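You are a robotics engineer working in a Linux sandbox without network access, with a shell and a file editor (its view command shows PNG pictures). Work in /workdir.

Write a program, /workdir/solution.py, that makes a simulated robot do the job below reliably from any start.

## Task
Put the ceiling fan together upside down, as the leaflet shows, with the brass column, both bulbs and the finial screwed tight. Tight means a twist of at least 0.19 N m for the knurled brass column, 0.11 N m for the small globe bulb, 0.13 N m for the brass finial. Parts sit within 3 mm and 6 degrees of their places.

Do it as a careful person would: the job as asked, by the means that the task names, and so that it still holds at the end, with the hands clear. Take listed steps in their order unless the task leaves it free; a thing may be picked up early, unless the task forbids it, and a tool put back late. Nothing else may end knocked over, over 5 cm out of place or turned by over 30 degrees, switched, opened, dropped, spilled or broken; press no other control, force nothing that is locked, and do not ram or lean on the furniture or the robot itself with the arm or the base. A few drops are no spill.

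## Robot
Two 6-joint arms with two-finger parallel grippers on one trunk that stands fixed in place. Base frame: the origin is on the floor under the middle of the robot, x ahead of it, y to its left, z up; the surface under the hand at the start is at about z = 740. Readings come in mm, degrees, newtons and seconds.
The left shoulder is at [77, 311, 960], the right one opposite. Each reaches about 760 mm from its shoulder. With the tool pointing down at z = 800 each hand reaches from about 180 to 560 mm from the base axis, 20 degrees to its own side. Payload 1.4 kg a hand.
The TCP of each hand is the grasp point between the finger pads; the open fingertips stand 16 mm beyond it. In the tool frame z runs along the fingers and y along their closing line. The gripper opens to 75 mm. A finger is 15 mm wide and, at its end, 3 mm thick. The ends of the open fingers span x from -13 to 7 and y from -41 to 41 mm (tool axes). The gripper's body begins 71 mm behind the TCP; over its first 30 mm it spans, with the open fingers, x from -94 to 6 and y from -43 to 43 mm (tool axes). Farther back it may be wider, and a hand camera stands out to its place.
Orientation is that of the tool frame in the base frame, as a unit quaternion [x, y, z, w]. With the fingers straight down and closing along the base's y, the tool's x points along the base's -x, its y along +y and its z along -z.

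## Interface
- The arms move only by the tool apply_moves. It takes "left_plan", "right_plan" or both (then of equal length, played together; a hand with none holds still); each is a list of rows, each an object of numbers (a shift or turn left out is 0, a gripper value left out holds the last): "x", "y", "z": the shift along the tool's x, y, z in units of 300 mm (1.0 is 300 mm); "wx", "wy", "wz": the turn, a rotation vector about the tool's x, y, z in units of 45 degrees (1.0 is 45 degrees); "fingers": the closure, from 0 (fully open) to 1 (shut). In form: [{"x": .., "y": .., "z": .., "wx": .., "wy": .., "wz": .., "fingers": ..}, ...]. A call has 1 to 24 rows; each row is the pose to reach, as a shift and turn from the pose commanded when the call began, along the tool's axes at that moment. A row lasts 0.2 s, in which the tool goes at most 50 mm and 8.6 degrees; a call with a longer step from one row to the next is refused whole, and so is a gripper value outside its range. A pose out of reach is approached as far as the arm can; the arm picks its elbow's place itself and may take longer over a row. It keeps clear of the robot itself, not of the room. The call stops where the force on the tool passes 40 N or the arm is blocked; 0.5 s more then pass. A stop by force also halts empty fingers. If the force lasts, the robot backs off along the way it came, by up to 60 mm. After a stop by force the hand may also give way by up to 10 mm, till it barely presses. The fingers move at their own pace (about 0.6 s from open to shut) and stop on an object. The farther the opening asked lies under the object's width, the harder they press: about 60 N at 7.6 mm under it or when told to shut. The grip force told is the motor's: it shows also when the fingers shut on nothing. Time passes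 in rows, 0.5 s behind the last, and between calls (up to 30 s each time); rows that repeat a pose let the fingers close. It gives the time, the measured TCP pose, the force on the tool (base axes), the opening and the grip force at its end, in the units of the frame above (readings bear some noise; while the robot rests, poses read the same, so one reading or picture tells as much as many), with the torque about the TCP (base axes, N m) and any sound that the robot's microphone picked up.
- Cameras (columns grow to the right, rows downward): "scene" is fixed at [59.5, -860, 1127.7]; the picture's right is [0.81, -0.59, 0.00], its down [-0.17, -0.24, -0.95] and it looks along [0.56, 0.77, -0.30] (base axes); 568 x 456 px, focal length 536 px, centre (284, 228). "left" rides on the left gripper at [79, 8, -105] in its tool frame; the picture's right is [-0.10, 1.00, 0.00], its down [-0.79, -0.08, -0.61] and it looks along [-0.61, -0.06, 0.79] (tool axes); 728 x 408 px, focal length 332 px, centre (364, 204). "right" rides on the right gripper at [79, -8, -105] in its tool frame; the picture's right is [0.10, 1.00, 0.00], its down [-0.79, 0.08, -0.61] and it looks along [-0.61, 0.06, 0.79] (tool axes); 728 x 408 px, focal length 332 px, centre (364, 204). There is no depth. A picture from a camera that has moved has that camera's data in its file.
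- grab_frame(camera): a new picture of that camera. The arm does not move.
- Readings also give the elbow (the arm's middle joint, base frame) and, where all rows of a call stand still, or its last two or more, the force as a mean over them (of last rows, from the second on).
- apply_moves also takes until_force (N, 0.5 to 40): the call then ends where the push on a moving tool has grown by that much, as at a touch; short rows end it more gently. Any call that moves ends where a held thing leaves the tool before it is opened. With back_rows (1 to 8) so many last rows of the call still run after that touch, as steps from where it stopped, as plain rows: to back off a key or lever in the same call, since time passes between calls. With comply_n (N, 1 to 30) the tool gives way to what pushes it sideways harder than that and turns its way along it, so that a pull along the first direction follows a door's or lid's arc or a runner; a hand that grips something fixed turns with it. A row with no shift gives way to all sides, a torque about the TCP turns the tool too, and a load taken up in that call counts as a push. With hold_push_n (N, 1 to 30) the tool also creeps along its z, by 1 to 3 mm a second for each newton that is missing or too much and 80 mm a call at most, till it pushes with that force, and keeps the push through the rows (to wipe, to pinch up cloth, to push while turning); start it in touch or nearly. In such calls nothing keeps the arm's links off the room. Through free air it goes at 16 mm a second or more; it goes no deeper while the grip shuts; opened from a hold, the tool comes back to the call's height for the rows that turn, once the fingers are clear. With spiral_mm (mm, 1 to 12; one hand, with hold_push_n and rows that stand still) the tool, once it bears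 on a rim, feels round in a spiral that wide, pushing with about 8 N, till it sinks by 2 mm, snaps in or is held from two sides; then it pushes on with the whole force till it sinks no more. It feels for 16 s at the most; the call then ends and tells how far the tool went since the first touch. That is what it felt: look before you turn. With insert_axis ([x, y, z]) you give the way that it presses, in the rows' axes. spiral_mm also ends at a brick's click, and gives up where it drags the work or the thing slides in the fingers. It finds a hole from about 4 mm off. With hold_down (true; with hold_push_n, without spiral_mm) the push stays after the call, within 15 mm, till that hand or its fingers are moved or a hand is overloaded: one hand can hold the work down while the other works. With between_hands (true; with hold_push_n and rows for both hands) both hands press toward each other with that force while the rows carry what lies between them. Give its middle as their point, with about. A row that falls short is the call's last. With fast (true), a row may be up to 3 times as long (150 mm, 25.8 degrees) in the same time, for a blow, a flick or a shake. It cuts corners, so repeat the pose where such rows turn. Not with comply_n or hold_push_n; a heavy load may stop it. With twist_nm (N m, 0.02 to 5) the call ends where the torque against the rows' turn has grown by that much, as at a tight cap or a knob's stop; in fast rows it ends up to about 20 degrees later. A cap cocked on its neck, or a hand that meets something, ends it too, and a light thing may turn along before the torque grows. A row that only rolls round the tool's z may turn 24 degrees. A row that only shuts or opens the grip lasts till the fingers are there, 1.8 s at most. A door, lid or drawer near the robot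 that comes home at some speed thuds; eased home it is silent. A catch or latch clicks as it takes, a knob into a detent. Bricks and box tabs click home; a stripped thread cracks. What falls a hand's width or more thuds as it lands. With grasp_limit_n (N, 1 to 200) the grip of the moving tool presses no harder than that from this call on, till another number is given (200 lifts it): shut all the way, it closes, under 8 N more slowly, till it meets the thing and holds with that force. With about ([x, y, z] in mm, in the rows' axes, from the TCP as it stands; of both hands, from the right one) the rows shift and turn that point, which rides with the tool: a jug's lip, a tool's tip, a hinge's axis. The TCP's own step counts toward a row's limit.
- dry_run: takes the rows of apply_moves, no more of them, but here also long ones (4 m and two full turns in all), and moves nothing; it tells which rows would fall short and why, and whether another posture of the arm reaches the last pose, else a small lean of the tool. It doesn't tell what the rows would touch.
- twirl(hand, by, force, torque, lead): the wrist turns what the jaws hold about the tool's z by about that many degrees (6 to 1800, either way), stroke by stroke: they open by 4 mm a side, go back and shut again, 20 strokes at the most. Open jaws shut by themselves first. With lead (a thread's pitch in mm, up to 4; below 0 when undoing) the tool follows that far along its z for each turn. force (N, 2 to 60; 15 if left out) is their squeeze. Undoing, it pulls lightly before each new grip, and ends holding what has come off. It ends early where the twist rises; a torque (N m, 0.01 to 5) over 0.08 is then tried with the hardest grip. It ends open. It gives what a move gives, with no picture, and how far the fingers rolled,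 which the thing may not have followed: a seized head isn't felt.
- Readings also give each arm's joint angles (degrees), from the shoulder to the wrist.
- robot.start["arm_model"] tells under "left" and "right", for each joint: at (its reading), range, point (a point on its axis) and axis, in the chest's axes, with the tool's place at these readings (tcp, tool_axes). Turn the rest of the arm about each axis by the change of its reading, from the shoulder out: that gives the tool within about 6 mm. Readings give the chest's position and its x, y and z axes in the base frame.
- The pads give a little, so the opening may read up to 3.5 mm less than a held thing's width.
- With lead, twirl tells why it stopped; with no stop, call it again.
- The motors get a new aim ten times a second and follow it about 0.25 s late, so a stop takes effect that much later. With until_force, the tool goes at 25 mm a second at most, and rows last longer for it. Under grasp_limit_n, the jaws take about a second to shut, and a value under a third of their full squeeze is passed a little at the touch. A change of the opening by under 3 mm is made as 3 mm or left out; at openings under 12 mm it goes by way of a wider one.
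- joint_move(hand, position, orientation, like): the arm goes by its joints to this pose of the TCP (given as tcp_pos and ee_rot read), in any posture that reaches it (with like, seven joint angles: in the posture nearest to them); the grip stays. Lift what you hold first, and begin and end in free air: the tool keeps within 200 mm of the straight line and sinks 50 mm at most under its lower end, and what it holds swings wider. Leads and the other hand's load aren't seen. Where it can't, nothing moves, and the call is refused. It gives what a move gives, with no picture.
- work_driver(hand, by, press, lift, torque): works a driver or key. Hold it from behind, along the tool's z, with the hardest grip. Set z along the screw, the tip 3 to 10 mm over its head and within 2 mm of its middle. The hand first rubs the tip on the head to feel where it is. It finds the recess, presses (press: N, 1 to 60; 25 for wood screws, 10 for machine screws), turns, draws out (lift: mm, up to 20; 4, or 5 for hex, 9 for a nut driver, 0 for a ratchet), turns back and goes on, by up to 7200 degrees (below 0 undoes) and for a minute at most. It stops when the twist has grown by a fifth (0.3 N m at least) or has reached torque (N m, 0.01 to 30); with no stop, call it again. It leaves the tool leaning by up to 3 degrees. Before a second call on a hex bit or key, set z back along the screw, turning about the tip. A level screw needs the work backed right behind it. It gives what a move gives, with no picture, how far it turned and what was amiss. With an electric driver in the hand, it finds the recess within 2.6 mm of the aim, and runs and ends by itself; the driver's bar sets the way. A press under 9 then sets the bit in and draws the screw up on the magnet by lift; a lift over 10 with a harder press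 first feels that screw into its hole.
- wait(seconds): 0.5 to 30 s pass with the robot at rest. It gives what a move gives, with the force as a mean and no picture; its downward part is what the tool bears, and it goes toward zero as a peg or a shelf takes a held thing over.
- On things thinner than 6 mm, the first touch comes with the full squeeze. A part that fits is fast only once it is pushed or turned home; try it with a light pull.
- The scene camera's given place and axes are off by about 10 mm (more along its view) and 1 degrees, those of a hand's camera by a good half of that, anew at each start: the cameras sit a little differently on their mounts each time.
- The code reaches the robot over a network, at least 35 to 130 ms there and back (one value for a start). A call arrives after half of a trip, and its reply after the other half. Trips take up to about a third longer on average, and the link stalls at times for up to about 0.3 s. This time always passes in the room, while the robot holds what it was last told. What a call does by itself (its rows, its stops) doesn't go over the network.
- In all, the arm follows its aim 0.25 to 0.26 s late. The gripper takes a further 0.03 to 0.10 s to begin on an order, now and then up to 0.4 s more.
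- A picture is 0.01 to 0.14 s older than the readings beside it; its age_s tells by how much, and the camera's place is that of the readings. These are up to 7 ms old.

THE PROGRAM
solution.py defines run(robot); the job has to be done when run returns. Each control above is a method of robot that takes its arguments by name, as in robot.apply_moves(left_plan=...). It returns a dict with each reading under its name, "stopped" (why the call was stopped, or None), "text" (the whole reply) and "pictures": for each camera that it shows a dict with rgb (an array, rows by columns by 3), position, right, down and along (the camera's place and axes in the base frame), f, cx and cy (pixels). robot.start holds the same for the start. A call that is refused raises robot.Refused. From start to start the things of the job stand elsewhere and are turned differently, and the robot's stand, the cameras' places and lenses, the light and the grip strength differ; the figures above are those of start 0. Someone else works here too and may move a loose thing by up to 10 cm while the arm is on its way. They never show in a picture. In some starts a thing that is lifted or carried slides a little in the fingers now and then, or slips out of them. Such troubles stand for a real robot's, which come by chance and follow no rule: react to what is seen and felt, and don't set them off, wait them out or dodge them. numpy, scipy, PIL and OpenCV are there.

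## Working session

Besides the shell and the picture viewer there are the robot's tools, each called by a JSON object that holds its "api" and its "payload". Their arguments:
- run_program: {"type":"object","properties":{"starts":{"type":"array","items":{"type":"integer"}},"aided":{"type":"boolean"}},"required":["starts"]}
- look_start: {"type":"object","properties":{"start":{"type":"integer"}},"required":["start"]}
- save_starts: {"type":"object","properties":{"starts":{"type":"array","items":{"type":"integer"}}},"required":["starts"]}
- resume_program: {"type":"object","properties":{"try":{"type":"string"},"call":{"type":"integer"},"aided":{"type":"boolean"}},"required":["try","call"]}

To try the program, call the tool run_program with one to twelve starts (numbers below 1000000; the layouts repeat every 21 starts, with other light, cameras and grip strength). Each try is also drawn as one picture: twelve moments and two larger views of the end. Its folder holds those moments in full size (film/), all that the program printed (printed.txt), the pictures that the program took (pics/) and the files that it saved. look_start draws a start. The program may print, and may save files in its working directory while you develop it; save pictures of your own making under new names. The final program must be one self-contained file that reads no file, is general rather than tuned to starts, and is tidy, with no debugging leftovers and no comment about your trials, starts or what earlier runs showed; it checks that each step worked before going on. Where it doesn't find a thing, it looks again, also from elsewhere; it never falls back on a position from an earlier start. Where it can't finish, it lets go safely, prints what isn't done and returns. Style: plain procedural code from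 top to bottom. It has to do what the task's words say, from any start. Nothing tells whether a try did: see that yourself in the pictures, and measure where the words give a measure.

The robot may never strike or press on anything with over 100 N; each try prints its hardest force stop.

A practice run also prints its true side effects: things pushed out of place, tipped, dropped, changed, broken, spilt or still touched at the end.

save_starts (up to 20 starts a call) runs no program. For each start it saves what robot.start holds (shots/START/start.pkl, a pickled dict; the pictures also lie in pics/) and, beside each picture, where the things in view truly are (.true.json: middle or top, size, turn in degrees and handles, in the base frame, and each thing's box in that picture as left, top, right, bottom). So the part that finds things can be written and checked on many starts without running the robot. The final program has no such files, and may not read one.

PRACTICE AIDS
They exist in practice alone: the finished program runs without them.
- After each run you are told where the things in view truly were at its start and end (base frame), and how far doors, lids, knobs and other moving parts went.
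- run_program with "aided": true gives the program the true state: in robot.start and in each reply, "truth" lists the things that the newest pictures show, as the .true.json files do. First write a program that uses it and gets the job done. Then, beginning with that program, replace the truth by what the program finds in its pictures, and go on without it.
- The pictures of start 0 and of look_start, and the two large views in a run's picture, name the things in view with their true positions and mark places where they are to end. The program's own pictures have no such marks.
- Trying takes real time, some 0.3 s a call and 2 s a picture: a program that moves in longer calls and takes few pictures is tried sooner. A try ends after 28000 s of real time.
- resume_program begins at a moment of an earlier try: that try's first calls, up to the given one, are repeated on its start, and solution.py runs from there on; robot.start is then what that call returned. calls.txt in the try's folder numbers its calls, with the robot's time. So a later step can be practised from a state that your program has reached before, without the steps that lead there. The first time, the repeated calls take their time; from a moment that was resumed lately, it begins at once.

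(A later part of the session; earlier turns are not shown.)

```bash
cd /workdir; cat src/a_geom.py src/b_shapes.py src/c_parts.py
```

```text
from functools import lru_cache
from types import SimpleNamespace

import cv2
import numpy as np
from scipy.sparse.csgraph import dijkstra
from scipy.spatial import ConvexHull
from scipy.spatial.transform import Rotation

X, Y, Z = np.eye(3)
job = SimpleNamespace()     # all that is known of the robot and the parts


class Failed(Exception):
    """A step that did not work."""


# ---------------------------------------------------------------- geometry
# Poses are 4 x 4 matrices, or stacks of them; lengths are in mm and angles in degrees.

def length(v):
    return np.linalg.norm(v, axis=-1)


def unit(v):
    v = np.asarray(v, float)
    return v / np.maximum(length(v), 1e-9)[..., None]


def shift(x, y=None, z=None):
    vector = np.asarray(x if y is None else (x, y, z), float)
    pose = np.tile(np.eye(4), vector.shape[:-1] + (1, 1))
    pose[..., :3, 3] = vector
    return pose


def turn(vector, about=None):
    """The rotation by a rotation vector, about the origin or a given point."""
    vector = np.asarray(vector, float)
    pose = shift(0 * vector)
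    matrices = Rotation.from_rotvec(np.radians(vector.reshape(-1, 3))).as_matrix()
    pose[..., :3, :3] = matrices.reshape(vector.shape + (3,))
    return pose if about is None else shift(about) @ pose @ shift(-np.asarray(about))


def spin(axis, angles, about=None):
    return turn(np.multiply.outer(angles, axis), about)


def turn_of(pose):
    return np.degrees(Rotation.from_matrix(pose[..., :3, :3]).as_rotvec())


def nudge(six, about=(0, 0, 0)):
    """A turn about a point and a shift, as one pose."""
    return shift(six[..., :3]) @ turn(six[..., 3:], about)


def six_of(pose):
    return np.concatenate([pose[..., :3, 3], turn_of(pose)], -1)


def inv(pose):
    return np.linalg.inv(pose)


def rotate(pose, vectors):
    return np.asarray(vectors, float) @ pose[..., :3, :3].swapaxes(-1, -2)


def apply(pose, points):
    turned = rotate(pose, points)
    return turned + (pose[..., :3, 3] if np.ndim(points) == 1 else pose[..., None, :3, 3])


def heading(v):
    return np.degrees(np.arctan2(v[..., 1], v[..., 0]))


def toward(angle):
    angle = np.radians(angle)
    return np.stack([np.cos(angle), np.sin(angle), 0 * angle], -1)


def wrap(angle, period=360.0):
    return (angle + period / 2) % period - period / 2


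def angle_between(a, b):
    return np.degrees(np.arccos(np.clip((unit(a) * unit(b)).sum(-1), -1, 1)))


def tool_pose(point, yaw, pitch):
    """Fingers down at pitch 0, and level toward yaw at pitch 90."""
    return shift(point) @ spin(Z, yaw) @ spin(Y, 180 - np.asarray(pitch))


# ---------------------------------------------------------------- shapes
# A shape lists what a camera can see of a part: points on its sharp edges
# (place, tangent, both faces' normals, spacing, tone), points on the outline
# of its round bodies, and convex solids that hide what lies behind them.
# The tone is -1 for a body darker than its surroundings, else 0.

def edge_points(a, b, normal_1, normal_2, step, tone):
    count = max(1, int(length(b - a) / step + 0.37))
    along = ((np.arange(count) + 0.5) / count)[:, None]
    rest = np.r_[unit(b - a), normal_1, normal_2, length(b - a) / count, tone]
    return np.hstack([a + along * (b - a), np.tile(rest, (count, 1))])


def hull_planes(points):
    planes = ConvexHull(points).equations
    return planes[np.sort(np.unique(planes.round(4) + 0.0, axis=0, return_index=True)[1])]


def prism(bottom, top, step=3.0, tone=0, solid=True, sides=True):
    """A body between two polygons, both listed anticlockwise from above."""
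    bottom, top = np.asarray(bottom, float), np.asarray(top, float)
    up = unit(np.cross(top - top.mean(0), np.roll(top, -1, 0) - top).sum(0))
    walls = unit(np.cross(np.roll(bottom, -1, 0) - bottom, top - bottom))
    edges = []
    for i, wall in enumerate(walls):
        k = (i + 1) % len(walls)
        edges.append(edge_points(top[i], top[k], wall, up, step, tone))
        edges.append(edge_points(bottom[i], bottom[k], wall, -up, step, tone))
        if sides:
            edges.append(edge_points(bottom[i], top[i], wall, walls[i - 1], step, tone))
    return dict(edges=np.vstack(edges), rounds=[], solids=[np.vstack([bottom, top])] if solid else [])


def rectangle(x0, x1, half_y, z):
    return np.array([[x0, -half_y, z], [x1, -half_y, z], [x1, half_y, z], [x0, half_y, z]], float)


def block(x0, x1, half_y, z0, z1, **options):
    return prism(rectangle(x0, x1, half_y, z0), rectangle(x0, x1, half_y, z1), **options)


def outline(corners, facing=Z, step=2.5):
    """A closed line on a face, such as the mouth of a hole."""
    pairs = zip(corners, np.roll(corners, -1, 0))
    return dict(edges=np.vstack([edge_points(a, b, facing, facing, step, 0) for a, b in pairs]), rounds=[], solids=[])


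def circle(radius, z, normal_1=(0, 1), normal_2=None, step=2.5, tone=0):
    """A round edge; its faces' normals are given as (outward, upward)."""
    count = 4 * max(3, int(1.57 * radius / step + 0.37))
    out = toward(np.arange(count) * 360 / count)
    normals = [out * n[0] + Z * n[1] for n in (normal_1, normal_1 if normal_2 is None else normal_2)]
    rest = np.tile([2 * np.pi * radius / count, tone], (count, 1))
    return dict(edges=np.hstack([out * radius + Z * z, np.cross(Z, out), *normals, rest]), rounds=[], solids=[])


def lathe(profile, sharp=(), step=2.5, tone=0, solid=True):
    """A convex round body from (radius, z) pairs, upward; sharp lists the pairs that are edges."""
    profile = np.asarray(profile, float)
    runs = np.diff(profile, axis=0)
    normals = np.vstack([[0, -1], unit(runs[:, ::-1] * [1, -1]), [0, 1]])
    rows = []
    for start, run, normal in zip(profile, runs, normals[1:]):
        count = max(1, int(length(run) / step + 0.37))
        rows += [np.r_[start + run * (k + 0.5) / count, normal, length(run) / count, tone] for k in range(count)]
    ring = toward(np.arange(0, 360, 22.5))
    corners = np.vstack([ring * max(r, 0.1) + Z * z for r, z in profile])
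    body = dict(edges=np.zeros((0, 14)), rounds=[(np.eye(4), np.array(rows))], solids=[corners] if solid else [])
    return join(body, *[circle(*profile[i], normals[i], normals[i + 1], step, tone) for i in sharp])


def cylinder(radius, z0, z1, **options):
    return lathe([(radius, z0), (radius, z1)], sharp=(0, 1), **options)


def bulk(shape):
    """The shape as an obstacle only, with no lines."""
    return dict(shape, edges=shape["edges"][:0], rounds=[])


def moved(shape, pose):
    edges = shape["edges"].copy()
    edges[:, :12] = rotate(pose, edges[:, :12].reshape(-1, 3)).reshape(-1, 12)
    edges[:, :3] += pose[:3, 3]
    return dict(edges=edges, rounds=[(pose @ at, rows) for at, rows in shape["rounds"]],
                solids=[apply(pose, corners) for corners in shape["solids"]])


def join(*shapes):
    return dict(edges=np.vstack([s["edges"] for s in shapes]), rounds=sum((s["rounds"] for s in shapes), []),
                solids=sum((s["solids"] for s in shapes), []))


def contour(shape, eye):
    """Points, tangents, outward normals, spacings and tones of the shape's lines, and which ones face the eye."""
    edges = shape["edges"]
    sight = unit(eye - edges[:, :3])
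    facing_1, facing_2 = (sight * edges[:, 6:9]).sum(1), (sight * edges[:, 9:12]).sum(1)
    rim = np.minimum(facing_1, facing_2) < 0
    rows = [np.c_[edges[:, :6], edges[:, 6:9] + edges[:, 9:12], edges[:, 12], edges[:, 13] * rim]]
    shown = [np.maximum(facing_1, facing_2) > 0.06]
    for at, profile in shape["rounds"]:
        local = apply(inv(at), eye)
        radius, z, outward, upward = profile[:, :4].T
        cosine = (radius - upward * (local[2] - z) / np.maximum(outward, 1e-3)) / max(np.hypot(*local[:2]), 1e-3)
        for side in (-1, 1):
            angle = np.arctan2(local[1], local[0]) + side * np.arccos(np.clip(cosine, -1, 1))
            out = np.c_[np.cos(angle), np.sin(angle), 0 * angle]
            points = apply(at, out * radius[:, None] + Z * z[:, None])
            normals = rotate(at, out * outward[:, None] + Z * upward[:, None])
            rows.append(np.c_[points, unit(np.cross(normals, eye - points)), normals, profile[:, 4:]])
            shown.append(np.abs(cosine) < 1)
    return np.vstack(rows), np.concatenate(shown)


def hulls(shape):
    """The planes, middle and radius of each solid."""
    if "hulls" not in shape:
        shape["hulls"] = [(hull_planes(c), c.mean(0), length(c - c.mean(0)).max()) for c in shape["solids"]]
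    return shape["hulls"]


def hidden(points, eye, shape, margin):
    """Which points lie behind the shape's solids, grown by a margin; all in the shape's frame."""
    behind = np.zeros(len(points), bool)
    rays = eye - points
    ways = unit(rays)
    for planes, middle, radius in hulls(shape):
        offset = middle - eye
        near = np.flatnonzero((offset @ offset - (ways @ offset) ** 2 < (radius + margin) ** 2) & ~behind)
        if len(near):
            depth = margin - points[near] @ planes[:, :3].T - planes[:, 3]
            rate = rays[near] @ planes[:, :3].T
            reach = depth / np.where(np.abs(rate) < 1e-9, 1e-9, rate)
            enter = np.where(rate < 0, reach, 0).max(1)
            leave = np.where(rate >= 0, reach, 1).min(1)
            behind[near] = np.maximum(enter, 0) < np.minimum(leave, 1)
    return behind


def skin(shape, step):
    """Points spread over the faces of the shape's solids."""
    points = []
    for corners in shape["solids"]:
        for a, b, c in corners[ConvexHull(corners).simplices]:
            count = int(2 * max(length(b - a), length(c - a), length(c - b)) / step) + 1
            u, v = np.tril_indices(count + 1)
            points.append(a + np.outer(u, b - a) / count + np.outer(v, c - b) / count)
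    points = np.vstack([*shape["solids"], *points])
    return points[np.unique(np.floor(points / step), axis=0, return_index=True)[1]]


# ---------------------------------------------------------------- the parts and the hands
# A round part has its origin at the middle of its lower end, as it sits in the fan.

TABLE, FELT = 740.0, 749.0
SOCKET_AT, SOCKET_TOP, COLLAR_TOP, SPINDLE_TOP, STUD_TOP = 52.0, 85.5, 100.6, 160.0, 172.0
LAMP_AT, LAMP_TOP = 47.1, 24.9


def motor_shape():
    socket = join(block(-13.7, 13.7, 12.7, 61.9, SOCKET_TOP, tone=-1), outline(rectangle(-9.2, 9.2, 7.8, SOCKET_TOP)))
    return join(bulk(lathe([(66.5, 0), (86.2, 20), (86.2, 43), (70.1, 61.9)])),
                circle(86.2, 29, (1, 0), step=6), circle(86.2, 36.7, (1, 0), step=6),
                circle(70.1, 61.9, step=5), cylinder(20, 61.9, COLLAR_TOP),
                *[moved(socket, spin(Z, angle) @ shift(SOCKET_AT * X)) for angle in (45, 135, 225, 315)],
                block(-5.87, 5.87, 5.87, COLLAR_TOP, 157.6, tone=-1),
                lathe([(4.4, SPINDLE_TOP), (4.4, STUD_TOP)], sharp=(1,)))


def paddle_shape():
    """Its origin is where the peg leaves the bar, which runs along x."""
    root = 10.7 * toward(np.array([180, 210, 240, 270])) + [63.3, -23.7, 0]
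    tip = 34.6 * toward(np.array([270, 292, 315, 338, 360])) + [222.5, -10, 0]
    half = np.vstack([root, tip])
    rim = np.vstack([half, half[::-1] * [1, -1, 1]])
    blade = moved(prism(rim - 3.8 * Z, rim, step=5, sides=False), shift(-0.85 * Z) @ spin(X, 11.6))
    return join(block(-9.6, 126.6, 8.7, 0, 12.4), block(-8, 8, 6.5, -20, 0), blade)


def pan_shape():
    lamp = join(cylinder(10.2, 3, LAMP_TOP, tone=-1), circle(7.4, LAMP_TOP))
    return join(bulk(cylinder(83.3, 0, 3)), circle(83.3, 11.2, (1, 0), (0, 1), step=5), circle(83.3, 0, (1, 0), step=5),
                block(-16, 16, 16, 3, 25.9), outline(rectangle(-6.1, 6.1, 6.1, 25.9)),
                moved(lamp, shift(LAMP_AT * Y)), moved(lamp, shift(-LAMP_AT * Y)))


def bulb_shape():
    globe = 16 * toward(np.arange(-30, 91, 10))[:, :2] + [0, 38.6]
    return join(lathe([(5.3, 1), (5.3, 11)], sharp=(0,)), bulk(lathe([(5.3, 11), (6.9, 18.3)])),
                lathe([(6.9, 18.3), *globe]))


def board_shape():
    """The felt board, with the stands and blocks on it; its origin is at the middle of its top."""
    stand = block(-13.9, 13.9, 12.5, 0, 24.4)
    rest = join(block(-14.8, 14.8, 14.8, 0, 15.8), circle(6.6, 15.8))
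    return join(block(-245, 245, 520, -9, 0, step=12, solid=False),
                *[moved(stand, shift(-200.3, y, 0)) for y in (-450, -325, 325, 450)],
                moved(rest, shift(-40, -170, 0)), moved(rest, shift(0, -235, 0)),
                moved(bulk(cylinder(4, 0, 8)), shift(-190, 45, 0)))


SHAPES = dict(
    board=board_shape(), motor=motor_shape(), paddle=paddle_shape(), pan=pan_shape(), bulb=bulb_shape(),
    cover=join(lathe([(67.9, 0), (67.9, 2.8), (28.4, 10.8)], step=4), circle(67.9, 2.8, step=5),
               cylinder(27, 10.8, 33.8), circle(9.5, 33.8)),
    column=join(cylinder(12.05, 0, 56), lathe([(2.74, 56), (2.74, 100.9)], sharp=(1,))),
    shade=join(lathe([(77.8, 0), (77.9, 25), (77.3, 45), (70.8, 63), (57.2, 78), (31.1, 87), (18.8, 89.9)],
                     sharp=(0,), step=5), cylinder(18.85, 89.9, 104.1), circle(3.15, 104.1)),
    washer=join(cylinder(17, 0, 8.8, tone=-1), circle(4.1, 8.8)),
    finial=join(lathe([(11.8, 0), (11.8, 14.8), (4.5, 22.6)], sharp=(0,)), circle(4.15, 0, (0, -1)),
                lathe([(4.3, 23.5), (4.3, 28)])))
MIDDLES = dict(board=0 * Z, motor=85 * Z, paddle=80 * X, pan=15 * Z, bulb=36 * Z, cover=20 * Z, column=35 * Z,
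               shade=85 * Z, washer=4.4 * Z, finial=9 * Z)
WEIGHTS = dict(paddle=0.9, cover=1.4, pan=1.6, column=0.9, bulb=0.2, shade=1.4, washer=0.1, finial=0.4)


def kind_of(name):
    return name.split()[0]


def mirror(hand):
    return np.array([1, 1 if hand == "left" else -1, 1])


def nominal_mount(hand):
    """The pose of the hand's camera in the tool's frame."""
    side = mirror(hand)[1]
    mount = shift(79, 8 * side, -105)
    axes = np.c_[[-0.1 * side, 1, 0], [-0.79, -0.08 * side, -0.61], [-0.61, -0.06 * side, 0.79]]
    mount[:3, :3] = Rotation.from_matrix(axes).as_matrix()
    return mount


def finger_outline(hand, opening):
    """The lines of the open fingers as the hand's own camera sees them, each with the finger on one side."""
    runs = [(1, [(4.8, 2, 15.9), (4.8, 6.9, -11.1), (5, 21.8, -47.1), (3.4, 23.8, -51), (2.7, 24.2, -65)]),
            (1, [(-46.1, 1, -28.1), (-8.4, -1, 13.7), (5, -0.4, 16.9)]),
            (1, [(5.7, -31.6, -63.3), (5.5, -9.5, -63.2)]),
            (-1, [(-62, -25.8, -61.4), (5.4, -25.5, -61.4), (5.6, -25.4, -53.5), (5.3, -8, -11.2), (5, -3.5, 15.4),
                  (4.3, -1.2, 17.5), (-8.2, -0.6, 14.8), (-56, -3.3, -39.2)]),
            (0, [(-1.7, -17.9, -69.8), (-1.7, 1.9, -69.8)])]
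    edges = []
    for side, corners in runs:
        corners = (np.array(corners) + Y * side * opening / 2) * mirror(hand)
        for a, b in zip(corners, corners[1:]):
            sight = unit(nominal_mount(hand)[:3, 3] - a)
            out = unit(np.cross(sight, b - a)) * mirror(hand)[1]
            edges.append(edge_points(a, b, unit(out + sight), unit(out - sight), 2.5, -1))
    return dict(edges=np.vstack(edges), rounds=[], solids=[])


@lru_cache(maxsize=None)
def gripper_shape(opening):
    """The fingers and the gripper's body, in the tool's frame."""
    sections = np.array([[(x, y, z) for x in (back, 5.5) for y in (0, thick)] for z, back, thick in
                         [(16, -9, 2.5), (-11, -31, 7), (-35, -53, 17), (-50, -80, 24), (-62, -94, 25.5)]])
    pieces = [np.vstack(pair) + Y * opening / 2 for pair in (sections[:2], sections[1:4], sections[3:])]
    body = block(-94, 6, 45, -101, -62)
    return dict(bulk(body), solids=pieces + [piece * [1, -1, 1] for piece in pieces] + body["solids"])


def wrist_shape(hand):
    """The gripper's motor and the camera on its rod, in the tool's frame."""
    return bulk(join(moved(cylinder(32, -200, -101), shift(-44 * X)), block(-15, 85, 10, -140, -115),
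                     moved(block(-12, 12, 12, -24, -1.5), nominal_mount(hand))))


WRISTS = {hand: wrist_shape(hand) for hand in ("left", "right")}
ARM_SHAPES = {1: bulk(block(-35, 35, 45, 0, 300)), 3: bulk(block(-80, 35, 38, -30, 105)),
              2: bulk(prism(rectangle(-95, 35, 45, -35), rectangle(-95, -25, 42, 280)))}
```

```bash
cd /workdir; cat src/d_edges.py src/e_kin.py src/f_track.py
```

```text
# ---------------------------------------------------------------- fitting shapes to pictures
# Poses here are in the camera's frame. Blinds are the (shape, pose, margin) of what may hide a shape.

def prepare(picture):
    """Adds what the edge search needs to a camera's picture."""
    smooth = cv2.GaussianBlur(picture["rgb"].astype(np.float32), (0, 0), 0.7)
    channels = cv2.transform(smooth, np.array([[1 / 3, 1 / 3, 1 / 3], [1, -1, 0], [0, 1, -1]]))
    slopes = [cv2.Sobel(channels, cv2.CV_32F, *d, scale=0.125) for d in ((1, 0), (0, 1))]
    given = shift(picture["position"])
    given[:3, :3] = Rotation.from_matrix(np.c_[picture["right"], picture["down"], picture["along"]]).as_matrix()
    return dict(rgb=smooth, floor=1.5 + 0.025 * channels[..., 0], slopes=slopes, given=given, f=picture["f"],
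                centre=np.array([picture["cx"], picture["cy"]]) - 0.5)


def project(picture, points):
    return points[..., :2] / np.maximum(points[..., 2:], 1.0) * picture["f"] + picture["centre"]


def inside(picture, pixels, border=3):
    height, width = picture["floor"].shape
    return ((pixels > border) & (pixels < [width - 1 - border, height - 1 - border])).all(-1)


def sample(image, pixels):
    pixels = pixels.astype(np.float32)
    return cv2.remap(image, pixels[..., 0], pixels[..., 1], cv2.INTER_LINEAR, borderMode=cv2.BORDER_REPLICATE)


def visible_lines(picture, shape, pose, blinds):
    """The points on the shape's lines that the picture can show; their tangents keep the shape on one side."""
    rows, shown = contour(shape, inv(pose)[:3, 3])
    points = apply(pose, rows[:, :3])
    keep = np.flatnonzero(shown & (points[:, 2] > 25) & inside(picture, project(picture, points)))
    for other, other_pose, margin in [(shape, pose, -0.4), *blinds]:
        back = inv(other_pose)
        keep = keep[~hidden(apply(back, points[keep]), back[:3, 3], other, margin)]
    rows = rows[keep]
    side = (np.cross(rows[:, 3:6], rows[:, :3] - inv(pose)[:3, 3]) * rows[:, 6:9]).sum(1)
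    lines = dict(points=rows[:, :3], tangents=rows[:, 3:6] * np.where(side < 0, -1, 1)[:, None], tones=rows[:, 10])
    return dict(lines, weights=np.minimum(1, length(trace(picture, lines, pose)[1]) * rows[:, 9] / 4))


def trace(picture, lines, pose):
    """The pixels of the lines' points, and their outward normals, as long as a millimetre of line."""
    points = apply(pose, lines["points"])
    pixels = project(picture, points)
    along = project(picture, points + rotate(pose, lines["tangents"])) - pixels
    return pixels, along[..., ::-1] * [1, -1]


def edge_candidates(picture, pixels, normals, tones, reach):
    """Offsets along each normal at which the contrast peaks, and how much each is like such an edge."""
    steps = np.arange(-reach - 1, reach + 1.1, 1.0)
    pixels = pixels[:, None] + steps[:, None] * normals[:, None]
    slope_x, slope_y = (sample(slope, pixels) for slope in picture["slopes"])
    across = slope_x * normals[:, None, :1] + slope_y * normals[:, None, 1:]
    contrast = length(across)
    aligned = contrast ** 2 / ((slope_x ** 2 + slope_y ** 2).sum(2) + 0.3)
    likeness = contrast ** 2 / (contrast ** 2 + sample(picture["floor"], pixels) ** 2) * aligned ** 4
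    likeness *= np.where(across[..., 0] * tones[:, None] > 0, 0.15, 1.0)
    before, here, after = contrast[:, :-2], contrast[:, 1:-1], contrast[:, 2:]
    peak = (here > before) & (here >= after)
    offsets = steps[1:-1] + peak * 0.5 * (before - after) / np.minimum(before - 2 * here + after, -1e-6)
    return offsets, peak * likeness[:, 1:-1] * np.sqrt(here / (here.max(1, keepdims=True) + 1e-6))


def edge_distances(picture):
    """For 24 directions, each pixel's distance to an edge that gets lighter that way; then to one of either sense."""
    if "distances" not in picture:
        slopes = [(slope * (100 / picture["floor"][..., None])).astype(np.int16) for slope in picture["slopes"]]
        rows, columns = np.nonzero(cv2.Canny(*slopes, 60, 110, L2gradient=True))
        slope = np.stack([s[rows, columns] for s in picture["slopes"]], -1)
        strongest = slope[np.arange(len(rows)), length(slope).argmax(1)]
        direction = heading(strongest) + 180 * ((strongest * slope[:, 0]).sum(1) < 0)
        maps = []
        for angle in range(0, 360, 15):
            blank, these = np.ones(picture["floor"].shape, np.uint8), np.abs(wrap(direction - angle)) < 16
            blank[rows[these], columns[these]] = 0
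            maps.append(cv2.convertScaleAbs(cv2.distanceTransform(blank, cv2.DIST_L2, 3).clip(0, 60), alpha=4))
        picture["distances"] = np.stack(maps + [np.minimum(maps[k], maps[k - 12]) for k in range(24)])
    return picture["distances"]


def overlap(picture, lines, poses, slack):
    """The share of the lines that lies within about slack pixels of a like edge, for each of the poses."""
    pixels, normals = trace(picture, lines, poses)
    seen = inside(picture, pixels)
    layer = np.round(heading(normals) / 15).astype(int) % 24 + 24 * (lines["tones"] == 0)
    columns, rows = np.moveaxis(np.round(pixels).astype(int) * seen[..., None], -1, 0)
    closeness = np.exp(-0.5 * (np.arange(256) / 4 / slack) ** 2)[edge_distances(picture)[layer, rows, columns]]
    return np.where(seen, closeness, 0.25) @ lines["weights"] / lines["weights"].sum()


def pixel_rates(picture, lines, pose, middle):
    """How far each line point moves along its normal as the shape is nudged about its middle."""
    pixels, normals = trace(picture, lines, pose)
    probes = project(picture, apply(nudge(0.01 * np.eye(6), middle) @ pose, lines["points"]))
    return pixels, unit(normals), 100 * ((probes - pixels) * unit(normals)).sum(-1).T


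def search(picture, lines, pose, middle, prior, blur):
    """The likeliest nudges of the shape, by drawing from the prior and closing in on the best draws."""
    some = {key: values[::1 + len(values) // 90] for key, values in lines.items()}
    root, dice = np.linalg.cholesky(prior), np.random.default_rng(0)
    parents, scale = np.zeros((1, 6)), 1.3
    while True:
        draws = parents[np.arange(900) % len(parents)] + dice.normal(size=(900, 6)) * scale
        draws[:len(parents)] = parents
        slack = max(1.3, 0.3 * blur * scale)
        scores = 40 * overlap(picture, some, nudge(draws @ root.T, middle) @ pose, slack) - (draws ** 2).sum(1) / 2
        order = np.argsort(-scores)
        if blur * scale < 2:
            return draws[order[:8]].mean(0) @ root.T
        parents, scale = draws[order[:int(6 + 40 * scale)]], scale * 0.45


def align(picture, shape, pose, middle, prior, blinds):
    """Nudges a shape onto the picture's edges, given the covariance of that nudge.

    Returns the nudge, its new covariance, the amount of line in view and the share of it that matches.
    """
    six, firmness = np.zeros(6), np.linalg.inv(prior)
    lines = visible_lines(picture, shape, pose, blinds)
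    if lines["weights"].sum() < 4:
        return six, prior, 0.0, 0.0
    rates = pixel_rates(picture, lines, pose, middle)[2]
    blur = np.sqrt(np.average(((rates @ prior) * rates).sum(1), weights=lines["weights"]))
    if blur > 1.5:
        six = search(picture, lines, pose, middle, prior, blur)
    for stage, width in enumerate((2.0, 1.3, 0.9, 0.7)):
        now = nudge(six, middle) @ pose
        if stage in (0, 2):
            lines = visible_lines(picture, shape, now, blinds)
        if lines["weights"].sum() < 4:
            return 0 * six, prior, 0.0, 0.0
        pixels, normals, rates = pixel_rates(picture, lines, now, middle + six[:3])
        offsets, likeness = edge_candidates(picture, pixels, normals, lines["tones"], int(2.5 * width + 1.5))
        step = np.zeros(6)
        for _ in range(5):
            share = likeness * np.exp(-0.5 * ((offsets - (rates @ step)[:, None]) / width) ** 2)
            total = share.sum(1)
            aims = (share * offsets).sum(1) / (total + 1e-9)
            trust = lines["weights"] * total / (total + 0.2) / (0.5 + width ** 2)
            normal = firmness + rates.T @ (rates * trust[:, None])
            step = np.linalg.solve(normal, rates.T @ (aims * trust) - firmness @ six)
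        six = np.r_[six[:3] + step[:3], turn_of(turn(step[3:]) @ turn(six[3:]))]
    return six, np.linalg.inv(normal), lines["weights"].sum(), np.average(total.clip(0, 1), weights=lines["weights"])


# ---------------------------------------------------------------- the arms' joints
# Both arms are alike. Each link has an offset and an axis; the fifth angle counts from straight ahead.

HANDS = ("left", "right")
SHOULDERS = dict(left=np.array([60.0, 300, 960]), right=np.array([60.0, -300, 960]))
LINKS = [(0 * X, Z), (20 * X, Y), (264 * Z, Y), (245 * Z - 60 * X, Y), (74.2 * Z, X), (0 * X, Z)]
TOOL = np.array([44, 0, 166.1])
LOWEST, HIGHEST = np.array([-120, -88, 22, -88, -88, -118]), np.array([120, 118, 175, 88, 88, 118])


def link_poses(hand, angles):
    """The poses of the six links and the tool."""
    poses = [shift(SHOULDERS[hand])]
    for k, (offset, axis) in enumerate(LINKS):
        poses.append(poses[-1] @ shift(offset) @ spin(axis, angles[..., k]))
    return np.stack(poses[1:] + [poses[-1] @ shift(TOOL)], -3)


def joint_angles(hand, tool):
    """The angles that give this pose of the tool; out of reach, the elbow comes out straight."""
    wrist = apply(tool, -TOOL) - SHOULDERS[hand]
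    swing = heading(wrist)
    axes = spin(Z, -swing) @ tool
    lean = np.arctan2(axes[..., 0, 2], axes[..., 2, 2])
    out = length(wrist[..., :2]) - 20 - 74.2 * np.sin(lean)
    up = wrist[..., 2] - 74.2 * np.cos(lean)
    upper, fore = 264, np.hypot(60, 245)
    elbow = np.arccos(np.clip((out ** 2 + up ** 2 - upper ** 2 - fore ** 2) / (2 * upper * fore), -1, 1))
    shoulder = np.arctan2(out, up) - np.arctan2(fore * np.sin(elbow), upper + fore * np.cos(elbow))
    elbow = elbow + np.arctan2(60, 245)
    angles = [np.radians(swing), shoulder, elbow, lean - shoulder - elbow,
              -np.arcsin(np.clip(axes[..., 1, 2], -1, 1)), np.arctan2(axes[..., 1, 0], axes[..., 1, 1])]
    return wrap(np.degrees(np.stack(angles, -1)))


def joint_axes(poses):
    return np.stack([rotate(poses[..., k, :, :], axis) for k, (_, axis) in enumerate(LINKS)], -2)


def joint_torques(poses, point, force, moment=0 * Z):
    """What a force (N) at a point and a moment (N m) come to at each joint."""
    levers = (np.asarray(point)[..., None, :] - poses[..., :6, :3, 3]) / 1000
    return (joint_axes(poses) * (np.cross(levers, force) + moment)).sum(-1)


# ---------------------------------------------------------------- keeping track
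# One Kalman filter holds the errors of both arms, of the cameras' mounts and of every part's pose.
# Each frame rides on a parent: the world, a hand or another part. Its error is a nudge about its
# middle along the parent's axes. An arm's errors are, per joint, an offset, a flex under load
# and a play that changes as it moves, and then a shift of its shoulder.

ARM_MEAN = np.r_[np.zeros(6), [0, 0.02, 0.04, 0.5, 1.2, 0.3], np.zeros(9)]
PLAY = np.array([0.06, 0.06, 0.08, 0.15, 0.15, 0.15])
ARM_SPREAD = np.r_[[0.5, 0.6, 0.6, 3, 1.5, 2], [0.01, 0.04, 0.08, 0.3, 0.7, 0.5], PLAY, [8, 6, 6]]


def reserve(name, spread):
    """Gives a name its share of the filter, with errors that are independent of all others."""
    if name not in job.slots:
        job.slots[name] = slice(len(job.cov), len(job.cov) + len(spread))
        job.cov = np.pad(job.cov, (0, len(spread)))
    slot = job.slots[name]
    job.cov[slot] = job.cov[:, slot] = 0
    job.cov[slot, slot] = np.diag(np.square(spread))


def attach(name, parent, pose, spread):
    """Says where a frame is on its parent, and how far off that may be."""
    job.frames[name] = (parent, pose)
    reserve(name, spread)


def middle_of(name):
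    return MIDDLES.get(kind_of(name), 0 * Z)


def parts():
    return [name for name in job.frames if kind_of(name) in SHAPES]


def riders(parent):
    return [name for name in parts() if job.frames[name][0] == parent]


def load_torques(hand, poses):
    """The joint torques from the weight of what the hand holds."""
    torques = 0 * poses[..., :6, 0, 0]
    for name in riders(hand):
        point = apply(poses[..., 6, :, :] @ job.frames[name][1], middle_of(name))
        torques = torques + joint_torques(poses, point, -WEIGHTS[kind_of(name)] * Z)
    return torques


def weight_torques(hand, angles):
    """The joint torques from the weight of the arm and its load."""
    poses = link_poses(hand, angles)
    return (load_torques(hand, poses) + joint_torques(poses, apply(poses[..., 6, :, :], [-35, 0, -120]), -9 * Z)
            + joint_torques(poses, poses[..., 3, :3, 3], -12 * Z) * [1, 1, 1, 0, 0, 0])


def angle_errors(hand, angles):
    offsets, flex, play = job.errors[hand][:18].reshape(3, 6)
    return offsets + flex * weight_torques(hand, angles) + play


def true_links(hand, angles):
    """Where the links truly are when the joints read these angles."""
    return shift(job.errors[hand][18:]) @ link_poses(hand, angles + angle_errors(hand, angles))


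def angles_for(hand, tool):
    """What the joints have to read for the tool to be truly at this pose."""
    angles = joint_angles(hand, shift(-job.errors[hand][18:]) @ tool)
    return angles - angle_errors(hand, angles - job.errors[hand][:6])


def twist_map(pose):
    """Turns a small nudge along a pose's axes and about its origin into one in the base frame."""
    axes = pose[:3, :3]
    return np.block([[axes, np.radians(np.cross(pose[:3, 3], axes.T)).T], [0 * axes, axes]])


def pose_of_frame(name):
    if name in HANDS:
        return true_links(name, job.angles[name])[6]
    return np.eye(4) if name == "world" else pose_of_frame(job.frames[name][0]) @ job.frames[name][1]


def rates_of(name):
    """How a frame moves with each error in the filter."""
    if name == "world":
        return np.zeros((6, len(job.cov)))
    if name in HANDS:
        poses, rates = true_links(name, job.angles[name]), rates_of("world")
        twists = np.c_[np.radians(np.cross(poses[:6, :3, 3], joint_axes(poses))), joint_axes(poses)].T
        rates[:, job.slots[name]] = np.c_[twists, twists * weight_torques(name, job.angles[name]), twists, np.eye(6, 3)]
        return rates
    parent, pose = job.frames[name]
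    rates = rates_of(parent)
    rates[:, job.slots[name]] = twist_map(pose_of_frame(parent) @ shift(apply(pose, middle_of(name))))
    return rates


def correct(errors):
    for hand in HANDS:
        job.errors[hand] = job.errors[hand] + errors[job.slots[hand]]
    for name, (parent, pose) in job.frames.items():
        job.frames[name] = (parent, nudge(errors[job.slots[name]], apply(pose, middle_of(name))) @ pose)


def take_readings(reply):
    """Notes a reply's readings. The finely read TCP sharpens the rounded angles."""
    job.reply = reply
    for hand in HANDS:
        read = np.delete(reply[hand + "_joint angles"], 2) - [0, 0, 0, 0, 90, 0]
        angles = read * ([-1, 1, 1, 1, -1, -1] if hand == "left" else 1)
        poses = link_poses(hand, angles)
        rates = np.radians(np.cross(joint_axes(poses), poses[6, :3, 3] - poses[:6, :3, 3]))
        angles += rates @ np.linalg.solve(rates.T @ rates + np.eye(3), reply[hand + "_tcp_pos"] - poses[6, :3, 3])
        kept = np.exp(-max(0, np.abs(angles - job.angles.get(hand, angles)).max() - 0.2) / 12)
        play = job.slots[hand].start + np.arange(12, 18)
        job.errors[hand][12:18] *= kept
        job.cov[play] *= kept
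        job.cov[:, play] *= kept
        job.cov[play, play] += (1 - kept ** 2) * PLAY ** 2
        job.angles[hand] = angles


def opening_of(hand):
    return int(round(job.reply[hand + "_opening"]))


def bodies_of(hand, opening=None):
    """The shapes that move with an arm, each with the number of its link and its pose on that link."""
    gripper = gripper_shape(opening_of(hand) if opening is None else int(opening))
    return ([(shape, link, np.eye(4)) for link, shape in [*ARM_SHAPES.items(), (6, WRISTS[hand]), (6, gripper)]]
            + [(SHAPES[kind_of(name)], 6, job.frames[name][1]) for name in riders(hand)])


def arm_shapes(hand):
    links = true_links(hand, job.angles[hand])
    return [(shape, links[link] @ pose) for shape, link, pose in bodies_of(hand)[:5]]


def blinds_for(camera, name):
    """What may hide a part from a camera, in the base frame."""
    blinds = [(SHAPES[kind_of(other)], pose_of_frame(other), -0.4) for other in parts() if other != name]
    for hand in HANDS:
        blinds += [(*arm_shapes(hand)[4], 1.0)] if hand == camera else [(*body, 2.0) for body in arm_shapes(hand)]
    return blinds


def sight(picture, camera, name, enough=0.4):
    """Looks for a part about where it should be, and learns from it if it is there.

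    Returns the amount of its lines in view and the share of them that matches. A hand's name means its fingers.
    """
    for attempt in range(2):
        eye, pose = pose_of_frame(camera + " camera"), pose_of_frame(name)
        middle = apply(inv(eye) @ pose, middle_of(name))
        rates = inv(twist_map(eye @ shift(middle))) @ (rates_of(name) - rates_of(camera + " camera"))
        ray, far = unit(middle), length(middle)
        prior = rates @ job.cov @ rates.T + np.diag([(0.0006 * far) ** 2] * 3 + [0.25 ** 2] * 3)
        prior[:3, :3] += np.outer(ray, ray) * (0.005 * far) ** 2
        if name in HANDS:
            shape, blinds = finger_outline(name, opening_of(name)), []
        else:
            shape = SHAPES[kind_of(name)]
            blinds = [(other, inv(eye) @ at, margin) for other, at, margin in blinds_for(camera, name)]
        six, posterior, amount, share = align(picture, shape, inv(eye) @ pose, middle, prior, blinds)
        if share < enough:
            break
        gain = job.cov @ rates.T @ inv(prior)
        correct(gain @ six)
        if attempt or max(length(six[:3]) / 8, length(six[3:]) / 4) < 1:
            job.cov = job.cov - gain @ (prior - posterior) @ gain.T
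            job.cov = (job.cov + job.cov.T) / 2
            break
    return amount, share


def begin_tracking(start):
    job.slots, job.frames, job.angles, job.cov = {}, {}, {}, np.zeros((0, 0))
    job.errors = {hand: ARM_MEAN.copy() for hand in HANDS}
    for hand in HANDS:
        reserve(hand, ARM_SPREAD)
        attach(hand + " camera", hand, nominal_mount(hand), [5, 4, 6, 0.45, 0.45, 0.45])
    attach("scene camera", "world", prepare(start["pictures"]["scene"])["given"], [12, 12, 12, 1, 1, 1])
    take_readings(start)
    for hand in HANDS:
        sight(prepare(start["pictures"][hand]), hand, hand)
```

```bash
cd /workdir; cat src/g_room.py src/h_move.py
```

```text
# ---------------------------------------------------------------- room to move
# Scenes are lists of (shape, pose) that an arm has to keep clear of.

PEDESTAL = bulk(block(-200, 160, 500, 600, 870))
FELT_BODY = bulk(block(-245, 245, 520, -30, 0))
SIDE_WALL = bulk(block(0, 1200, 200, TABLE, 900))


def other_hand(hand):
    return HANDS[hand == "left"]


def on_hand(name):
    parent = job.frames[name][0]
    return parent in HANDS or parent != "world" and on_hand(parent)


def scene_of(without=(), arm=None):
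    """The standing parts, what lies beyond the board's sides and back, and an arm with its load."""
    scene = [(SHAPES[kind_of(name)], pose_of_frame(name)) for name in parts()
             if name not in without and (not on_hand(name) or job.frames[name][0] == arm)]
    board = pose_of_frame("board") if "board" in job.frames else shift(560, -25, FELT)
    scene += [(FELT_BODY, board), (PEDESTAL, np.eye(4)), (SIDE_WALL, shift(0, board[1, 3] + 880, 0)),
              (SIDE_WALL, shift(0, board[1, 3] - 880, 0)), (SIDE_WALL, shift(board[0, 3] + 560, -600, 0) @ spin(Z, 90))]
    return scene + (arm_shapes(arm) if arm else [])


def skin_of(shape):
    if "skin" not in shape:
        shape["skin"] = skin(shape, 30 if any(shape is link for link in ARM_SHAPES.values()) else 9)
    return shape["skin"]


def gaps(points, scene, reach):
    """For each row of points, its least distance to the scene and the table, up to reach."""
    least = np.minimum(points[..., 2].min(1) - TABLE, reach)
    rows, points = np.repeat(np.arange(len(points)), points.shape[1]), points.reshape(-1, 3)
    order = np.argsort(points[:, 2])
    rows, points = rows[order], points[order]
    for shape, pose in scene:
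        corners = apply(pose, np.vstack(shape["solids"]))
        low, high = corners.min(0) - reach, corners.max(0) + reach
        below = points[:np.searchsorted(points[:, 2], high[2])]
        near = np.flatnonzero(((below > low) & (below < high)).all(1))
        local = apply(inv(pose), points[near])
        for planes, middle, radius in hulls(shape) if len(near) else []:
            close = np.flatnonzero(length(local - middle) < radius + reach)
            np.minimum.at(least, rows[near[close]], (local[close] @ planes[:, :3].T + planes[:, 3]).max(1))
    return least


def clearance(hand, angles, scene, opening=None, loaded=True, reach=30):
    """The room that the arm has, with or without its load, in each of these postures."""
    links = true_links(hand, np.reshape(angles, (-1, 6)))
    bodies = bodies_of(hand, opening)[1:None if loaded else 5]
    points = np.concatenate([apply(links[:, link] @ pose, skin_of(shape)) for shape, link, pose in bodies], 1)
    return gaps(points.astype(np.float32), scene, reach).reshape(np.shape(angles)[:-1])


def leeway(angles):
    """How far a posture is from the joints' limits."""
    return np.minimum(angles - LOWEST, HIGHEST - angles).min(-1)


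def between(a, b, step):
    """Postures from a to b, without a, at most step degrees apart."""
    count = int(np.abs(b - a).max() / step) + 1
    return a + (b - a) * np.arange(1, count + 1)[:, None] / count


def straight(a, b, step=4.0):
    """Poses on the straight way from a to b, without a."""
    way, swing = b[:3, 3] - a[:3, 3], turn_of(b @ inv(a))
    count = int(max(length(way), 2 * length(swing)) / step) + 1
    part = np.arange(1, count + 1)[:, None] / count
    return shift(way * part) @ turn(swing * part, a[:3, 3]) @ a


def route(hand, goal):
    """A path of postures to the goal that keeps clear of everything, by a lazily checked road map."""
    scene, ends = scene_of(arm=other_hand(hand)), np.array([job.angles[hand], goal])
    room = clearance(hand, ends, scene)
    tools = true_links(hand, ends)[:, 6]
    lifted = angles_for(hand, shift(np.outer([25, 50, 90, 150], Z))[:, None] @ tools).reshape(-1, 6)
    dice = np.random.default_rng(0)
    around = ends[0] + dice.random((160, 1)) * (ends[1] - ends[0]) + dice.normal(size=(160, 6)) * 18 - [0, 18, 0, 0, 0, 0]
    nodes, checked = ends, set()
    for more in (ends[:0], lifted, around[:40], around[40:]):
        more = more[leeway(more) > -5].clip(LOWEST, HIGHEST)
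        nodes = np.vstack([nodes, more[clearance(hand, more, scene) > 15] if len(more) else more])
        costs = 10 + length((nodes[:, None] - nodes) * [1.5, 1.5, 1.2, 0.7, 0.7, 0.5])
        for _ in range(40):
            for a, b in [pair for pair, free in checked if not free]:
                costs[a, b] = costs[b, a] = np.inf
            before = dijkstra(costs, indices=1, return_predecessors=True)[1]
            if before[0] < 0:
                break
            stops = [0]
            while stops[-1] != 1:
                stops.append(before[stops[-1]])
            for pair in zip(stops, stops[1:]):
                if (pair, True) not in checked:
                    path = between(*nodes[list(pair)], 2.5)
                    away = length(true_links(hand, path)[:, None, 6, :3, 3] - tools[:, :3, 3])
                    needed = np.minimum(20, (room - 2 + 0.15 * away).min(1))
                    checked.add((pair, bool((clearance(hand, path, scene, reach=20) >= needed).all())))
                    if (pair, False) in checked:
                        break
            else:
                return nodes[stops[1:]]
    raise Failed("no free way for the %s arm" % hand)


# ---------------------------------------------------------------- moving the soft arms
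# A joint is a spring with friction, so its aim has to lead the wanted angle: by the friction
# in the direction of motion, by its speed, and by the torque that it is to give.

STIFFNESS = np.array([1.4, 1.4, 1.4, 0.175, 0.175, 0.175])      # N m per degree
FRICTION = np.array([0.5, 0.05, 0.3, 0.65, 0.62, 0.6])          # degrees
LOAD_FRICTION = np.array([0, 0.155, 0.13, 0.15, 0.15, 0])       # degrees per N m
SAG = np.array([0, -0.15, -0.2, 0.1, 0, 0])                     # degrees
LEAD = np.array([0.06, 0.06, 0.06, 0.18, 0.2, 0.2])             # seconds
ROW = 0.2                                                       # seconds


def tool_of(hand):
    return pose_of_frame(hand)


def aim_at_rest(hand):
    """Makes the commanded pose known again, by commanding the one that the hand has."""
    pose = link_poses(hand, job.angles[hand])[6]
    job.aims[hand] = pose
    try:
        take_readings(job.robot.joint_move(hand=hand, position=pose[:3, 3].tolist(),
                                           orientation=Rotation.from_matrix(pose[:3, :3]).as_quat().tolist()))
    except job.robot.Refused:
        pass


def play(hand, aims, **options):
    """Sends joint aims as rows, adding rows where a step would be too long."""
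    poses = [job.aims[hand]]
    for pose in link_poses(hand, np.clip(aims, LOWEST - [0, 0, 7, 0, 0, 0], HIGHEST))[:, 6]:
        step = six_of(inv(poses[-1]) @ pose)
        count = int(max(length(step[:3]) / 48, length(step[3:]) / 8.3)) + 1
        poses += [poses[-1] @ nudge(step * k / count) for k in range(1, count)] + [pose]
    for first in range(1, len(poses), 24):
        rows = six_of(inv(poses[first - 1]) @ np.array(poses[first:first + 24])) / [300, 300, 300, 45, 45, 45]
        plan = [dict(zip(("x", "y", "z", "wx", "wy", "wz"), row)) for row in rows.tolist()]
        take_readings(job.robot.apply_moves(**{hand + "_plan": plan}, **options))
        job.aims[hand] = poses[first + len(plan) - 1]
        if job.reply["stopped"]:
            reason = job.reply["stopped"]
            aim_at_rest(hand)
            raise Failed("the %s arm was stopped: %s" % (hand, reason))


def drive(hand, angles, push=0 * Z, twist=0.0, free=True):
    """Takes the joints through one posture a row, pressing with a force and a twist about the vertical.

    It leaves them at rest. After a free move it learns how much more lead each joint needs hereabouts.
    """
    moves = np.diff(np.vstack([job.angles[hand], angles]), axis=0)
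    sides, run = np.sign(moves.round(3)) * (np.abs(moves).sum(0) > 0.15), np.abs(moves[0])
    for k in range(1, len(sides)):
        sides[k] = np.where(sides[k], sides[k], sides[k - 1])
        run = np.abs(moves[k]) + run * (sides[k] == sides[k - 1])
    more = job.more_lead[hand] * np.exp(-np.abs(angles - job.angles[hand]) / 30)[:, None]
    poses = link_poses(hand, angles)
    torques = joint_torques(poses, poses[:, 6, :3, 3], push, twist * Z) - load_torques(hand, poses)
    resting = angles + torques / STIFFNESS + SAG + more.mean(1)
    friction = FRICTION + LOAD_FRICTION * np.abs(weight_torques(hand, angles)) + (more[:, 1] - more[:, 0]) / 2
    moving = resting + friction * sides
    speeds = (moves + np.vstack([moves[1:], np.zeros(6)])) / 2 / ROW
    job.more_lead[hand] = more[-1]
    play(hand, np.vstack([moving + LEAD * speeds, moving[-1], moving[-1], resting[-1]]))
    if free:
        short = (angles[-1] - job.angles[hand]).clip(-0.7, 0.7) * (run > 0.55)
        more[-1, (sides[-1] > 0) * 1, range(6)] += short * [0.6, 0.7, 0.7, 0.4, 0.4, 0.5]
        job.more_lead[hand] = more[-1].clip(-1, 1)


def follow(hand, path, pace=1.0, **options):
    """Moves through a path of postures, easing in and out."""
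    corners = np.vstack([job.angles[hand], path])
    path = np.vstack([corners[0]] + [between(a, b, 2.0) for a, b in zip(corners, corners[1:])])
    tools = link_poses(hand, path)[:, 6]
    steps = six_of(inv(tools[:-1]) @ tools[1:])
    rows = np.maximum.reduce([length(steps[:, :3]) / 34, length(steps[:, 3:]) / 6.5, np.abs(np.diff(path, axis=0)).max(1) / 8])
    gone = np.r_[0, np.cumsum(rows + 1e-6)] / pace
    count = int(gone[-1]) + 2
    speed = np.minimum(np.minimum(np.arange(count) + 0.7, np.arange(count)[::-1] + 0.5) / 2, 1)
    marks = np.cumsum(speed) / speed.sum() * gone[-1]
    drive(hand, np.array([np.interp(marks, gone, joint) for joint in path.T]).T, **options)


def settle(hand, goal, joints=(0, 1, 2, 3, 4, 5)):
    """Backs these joints off and brings them to a nearby goal from above, the same way each time."""
    chosen = np.isin(range(6), joints)
    backs = np.outer([0.8, 1, 1, 0.55, 0.2, 0], [0.6, 0.8, 0.8, 1.2, 1.1, 1.1])
    drive(hand, np.where(chosen, goal - backs, job.angles[hand]))


def slide(hand, tool, pace=0.5, **options):
    """Moves the tool straight to a pose."""
    follow(hand, angles_for(hand, straight(tool_of(hand), tool)), pace, **options)


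def travel(hand, angles):
    if np.abs(angles - job.angles[hand]).max() > 0.5:
        follow(hand, route(hand, angles), free=False)


def pause(seconds=0.5):
    take_readings(job.robot.wait(seconds=seconds))


def set_fingers(hand, opening, squeeze=200):
    take_readings(job.robot.apply_moves(**{hand + "_plan": [dict(fingers=1 - opening / 75)]}, grasp_limit_n=squeeze))


def look(camera, *names):
    """Takes a picture and sights the named parts in it; tells for each how much of it was in view, and matched."""
    picture = prepare(job.robot.grab_frame(camera=camera)["pictures"][camera])
    return {name: sight(picture, camera, name) for name in names if name in job.frames}


def viewpoint(hand, target, score, scene, distances=(190, 250, 320, 400), pitches=(15, 35, 50, 65)):
    """A posture from which the hand's camera has a free view of the target points, and that scores well."""
    middle = target.mean(0)
    yaw, pitch, distance = (a.ravel() for a in np.meshgrid(
        heading(middle - SHOULDERS[hand]) + np.arange(-75, 76, 15), pitches, distances))
    tools = tool_pose(0 * Z, yaw, pitch)
    eyes = middle - rotate(tools, [-0.37, 0, 0.93]) * distance[:, None]
    tools[:, :3, 3] = eyes - rotate(tools, job.frames[hand + " camera"][1][:3, 3])
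    angles = angles_for(hand, tools)
    scores = score(eyes) - np.abs(angles - job.angles[hand]).max(1) / 400
    order = np.flatnonzero(leeway(angles) > 4)
    best = (-np.inf, None)
    for k in order[np.argsort(-scores[order])][:60]:
        if scores[k] > best[0] and clearance(hand, angles[k], scene) >= 25:
            behind = np.zeros(len(target), bool)
            for shape, pose in scene:
                behind |= hidden(apply(inv(pose), target), apply(inv(pose), eyes[k]), shape, -0.5)
            best = max(best, (scores[k] - 2 * behind.mean(), angles[k]), key=lambda pair: pair[0])
    return best[1]
```

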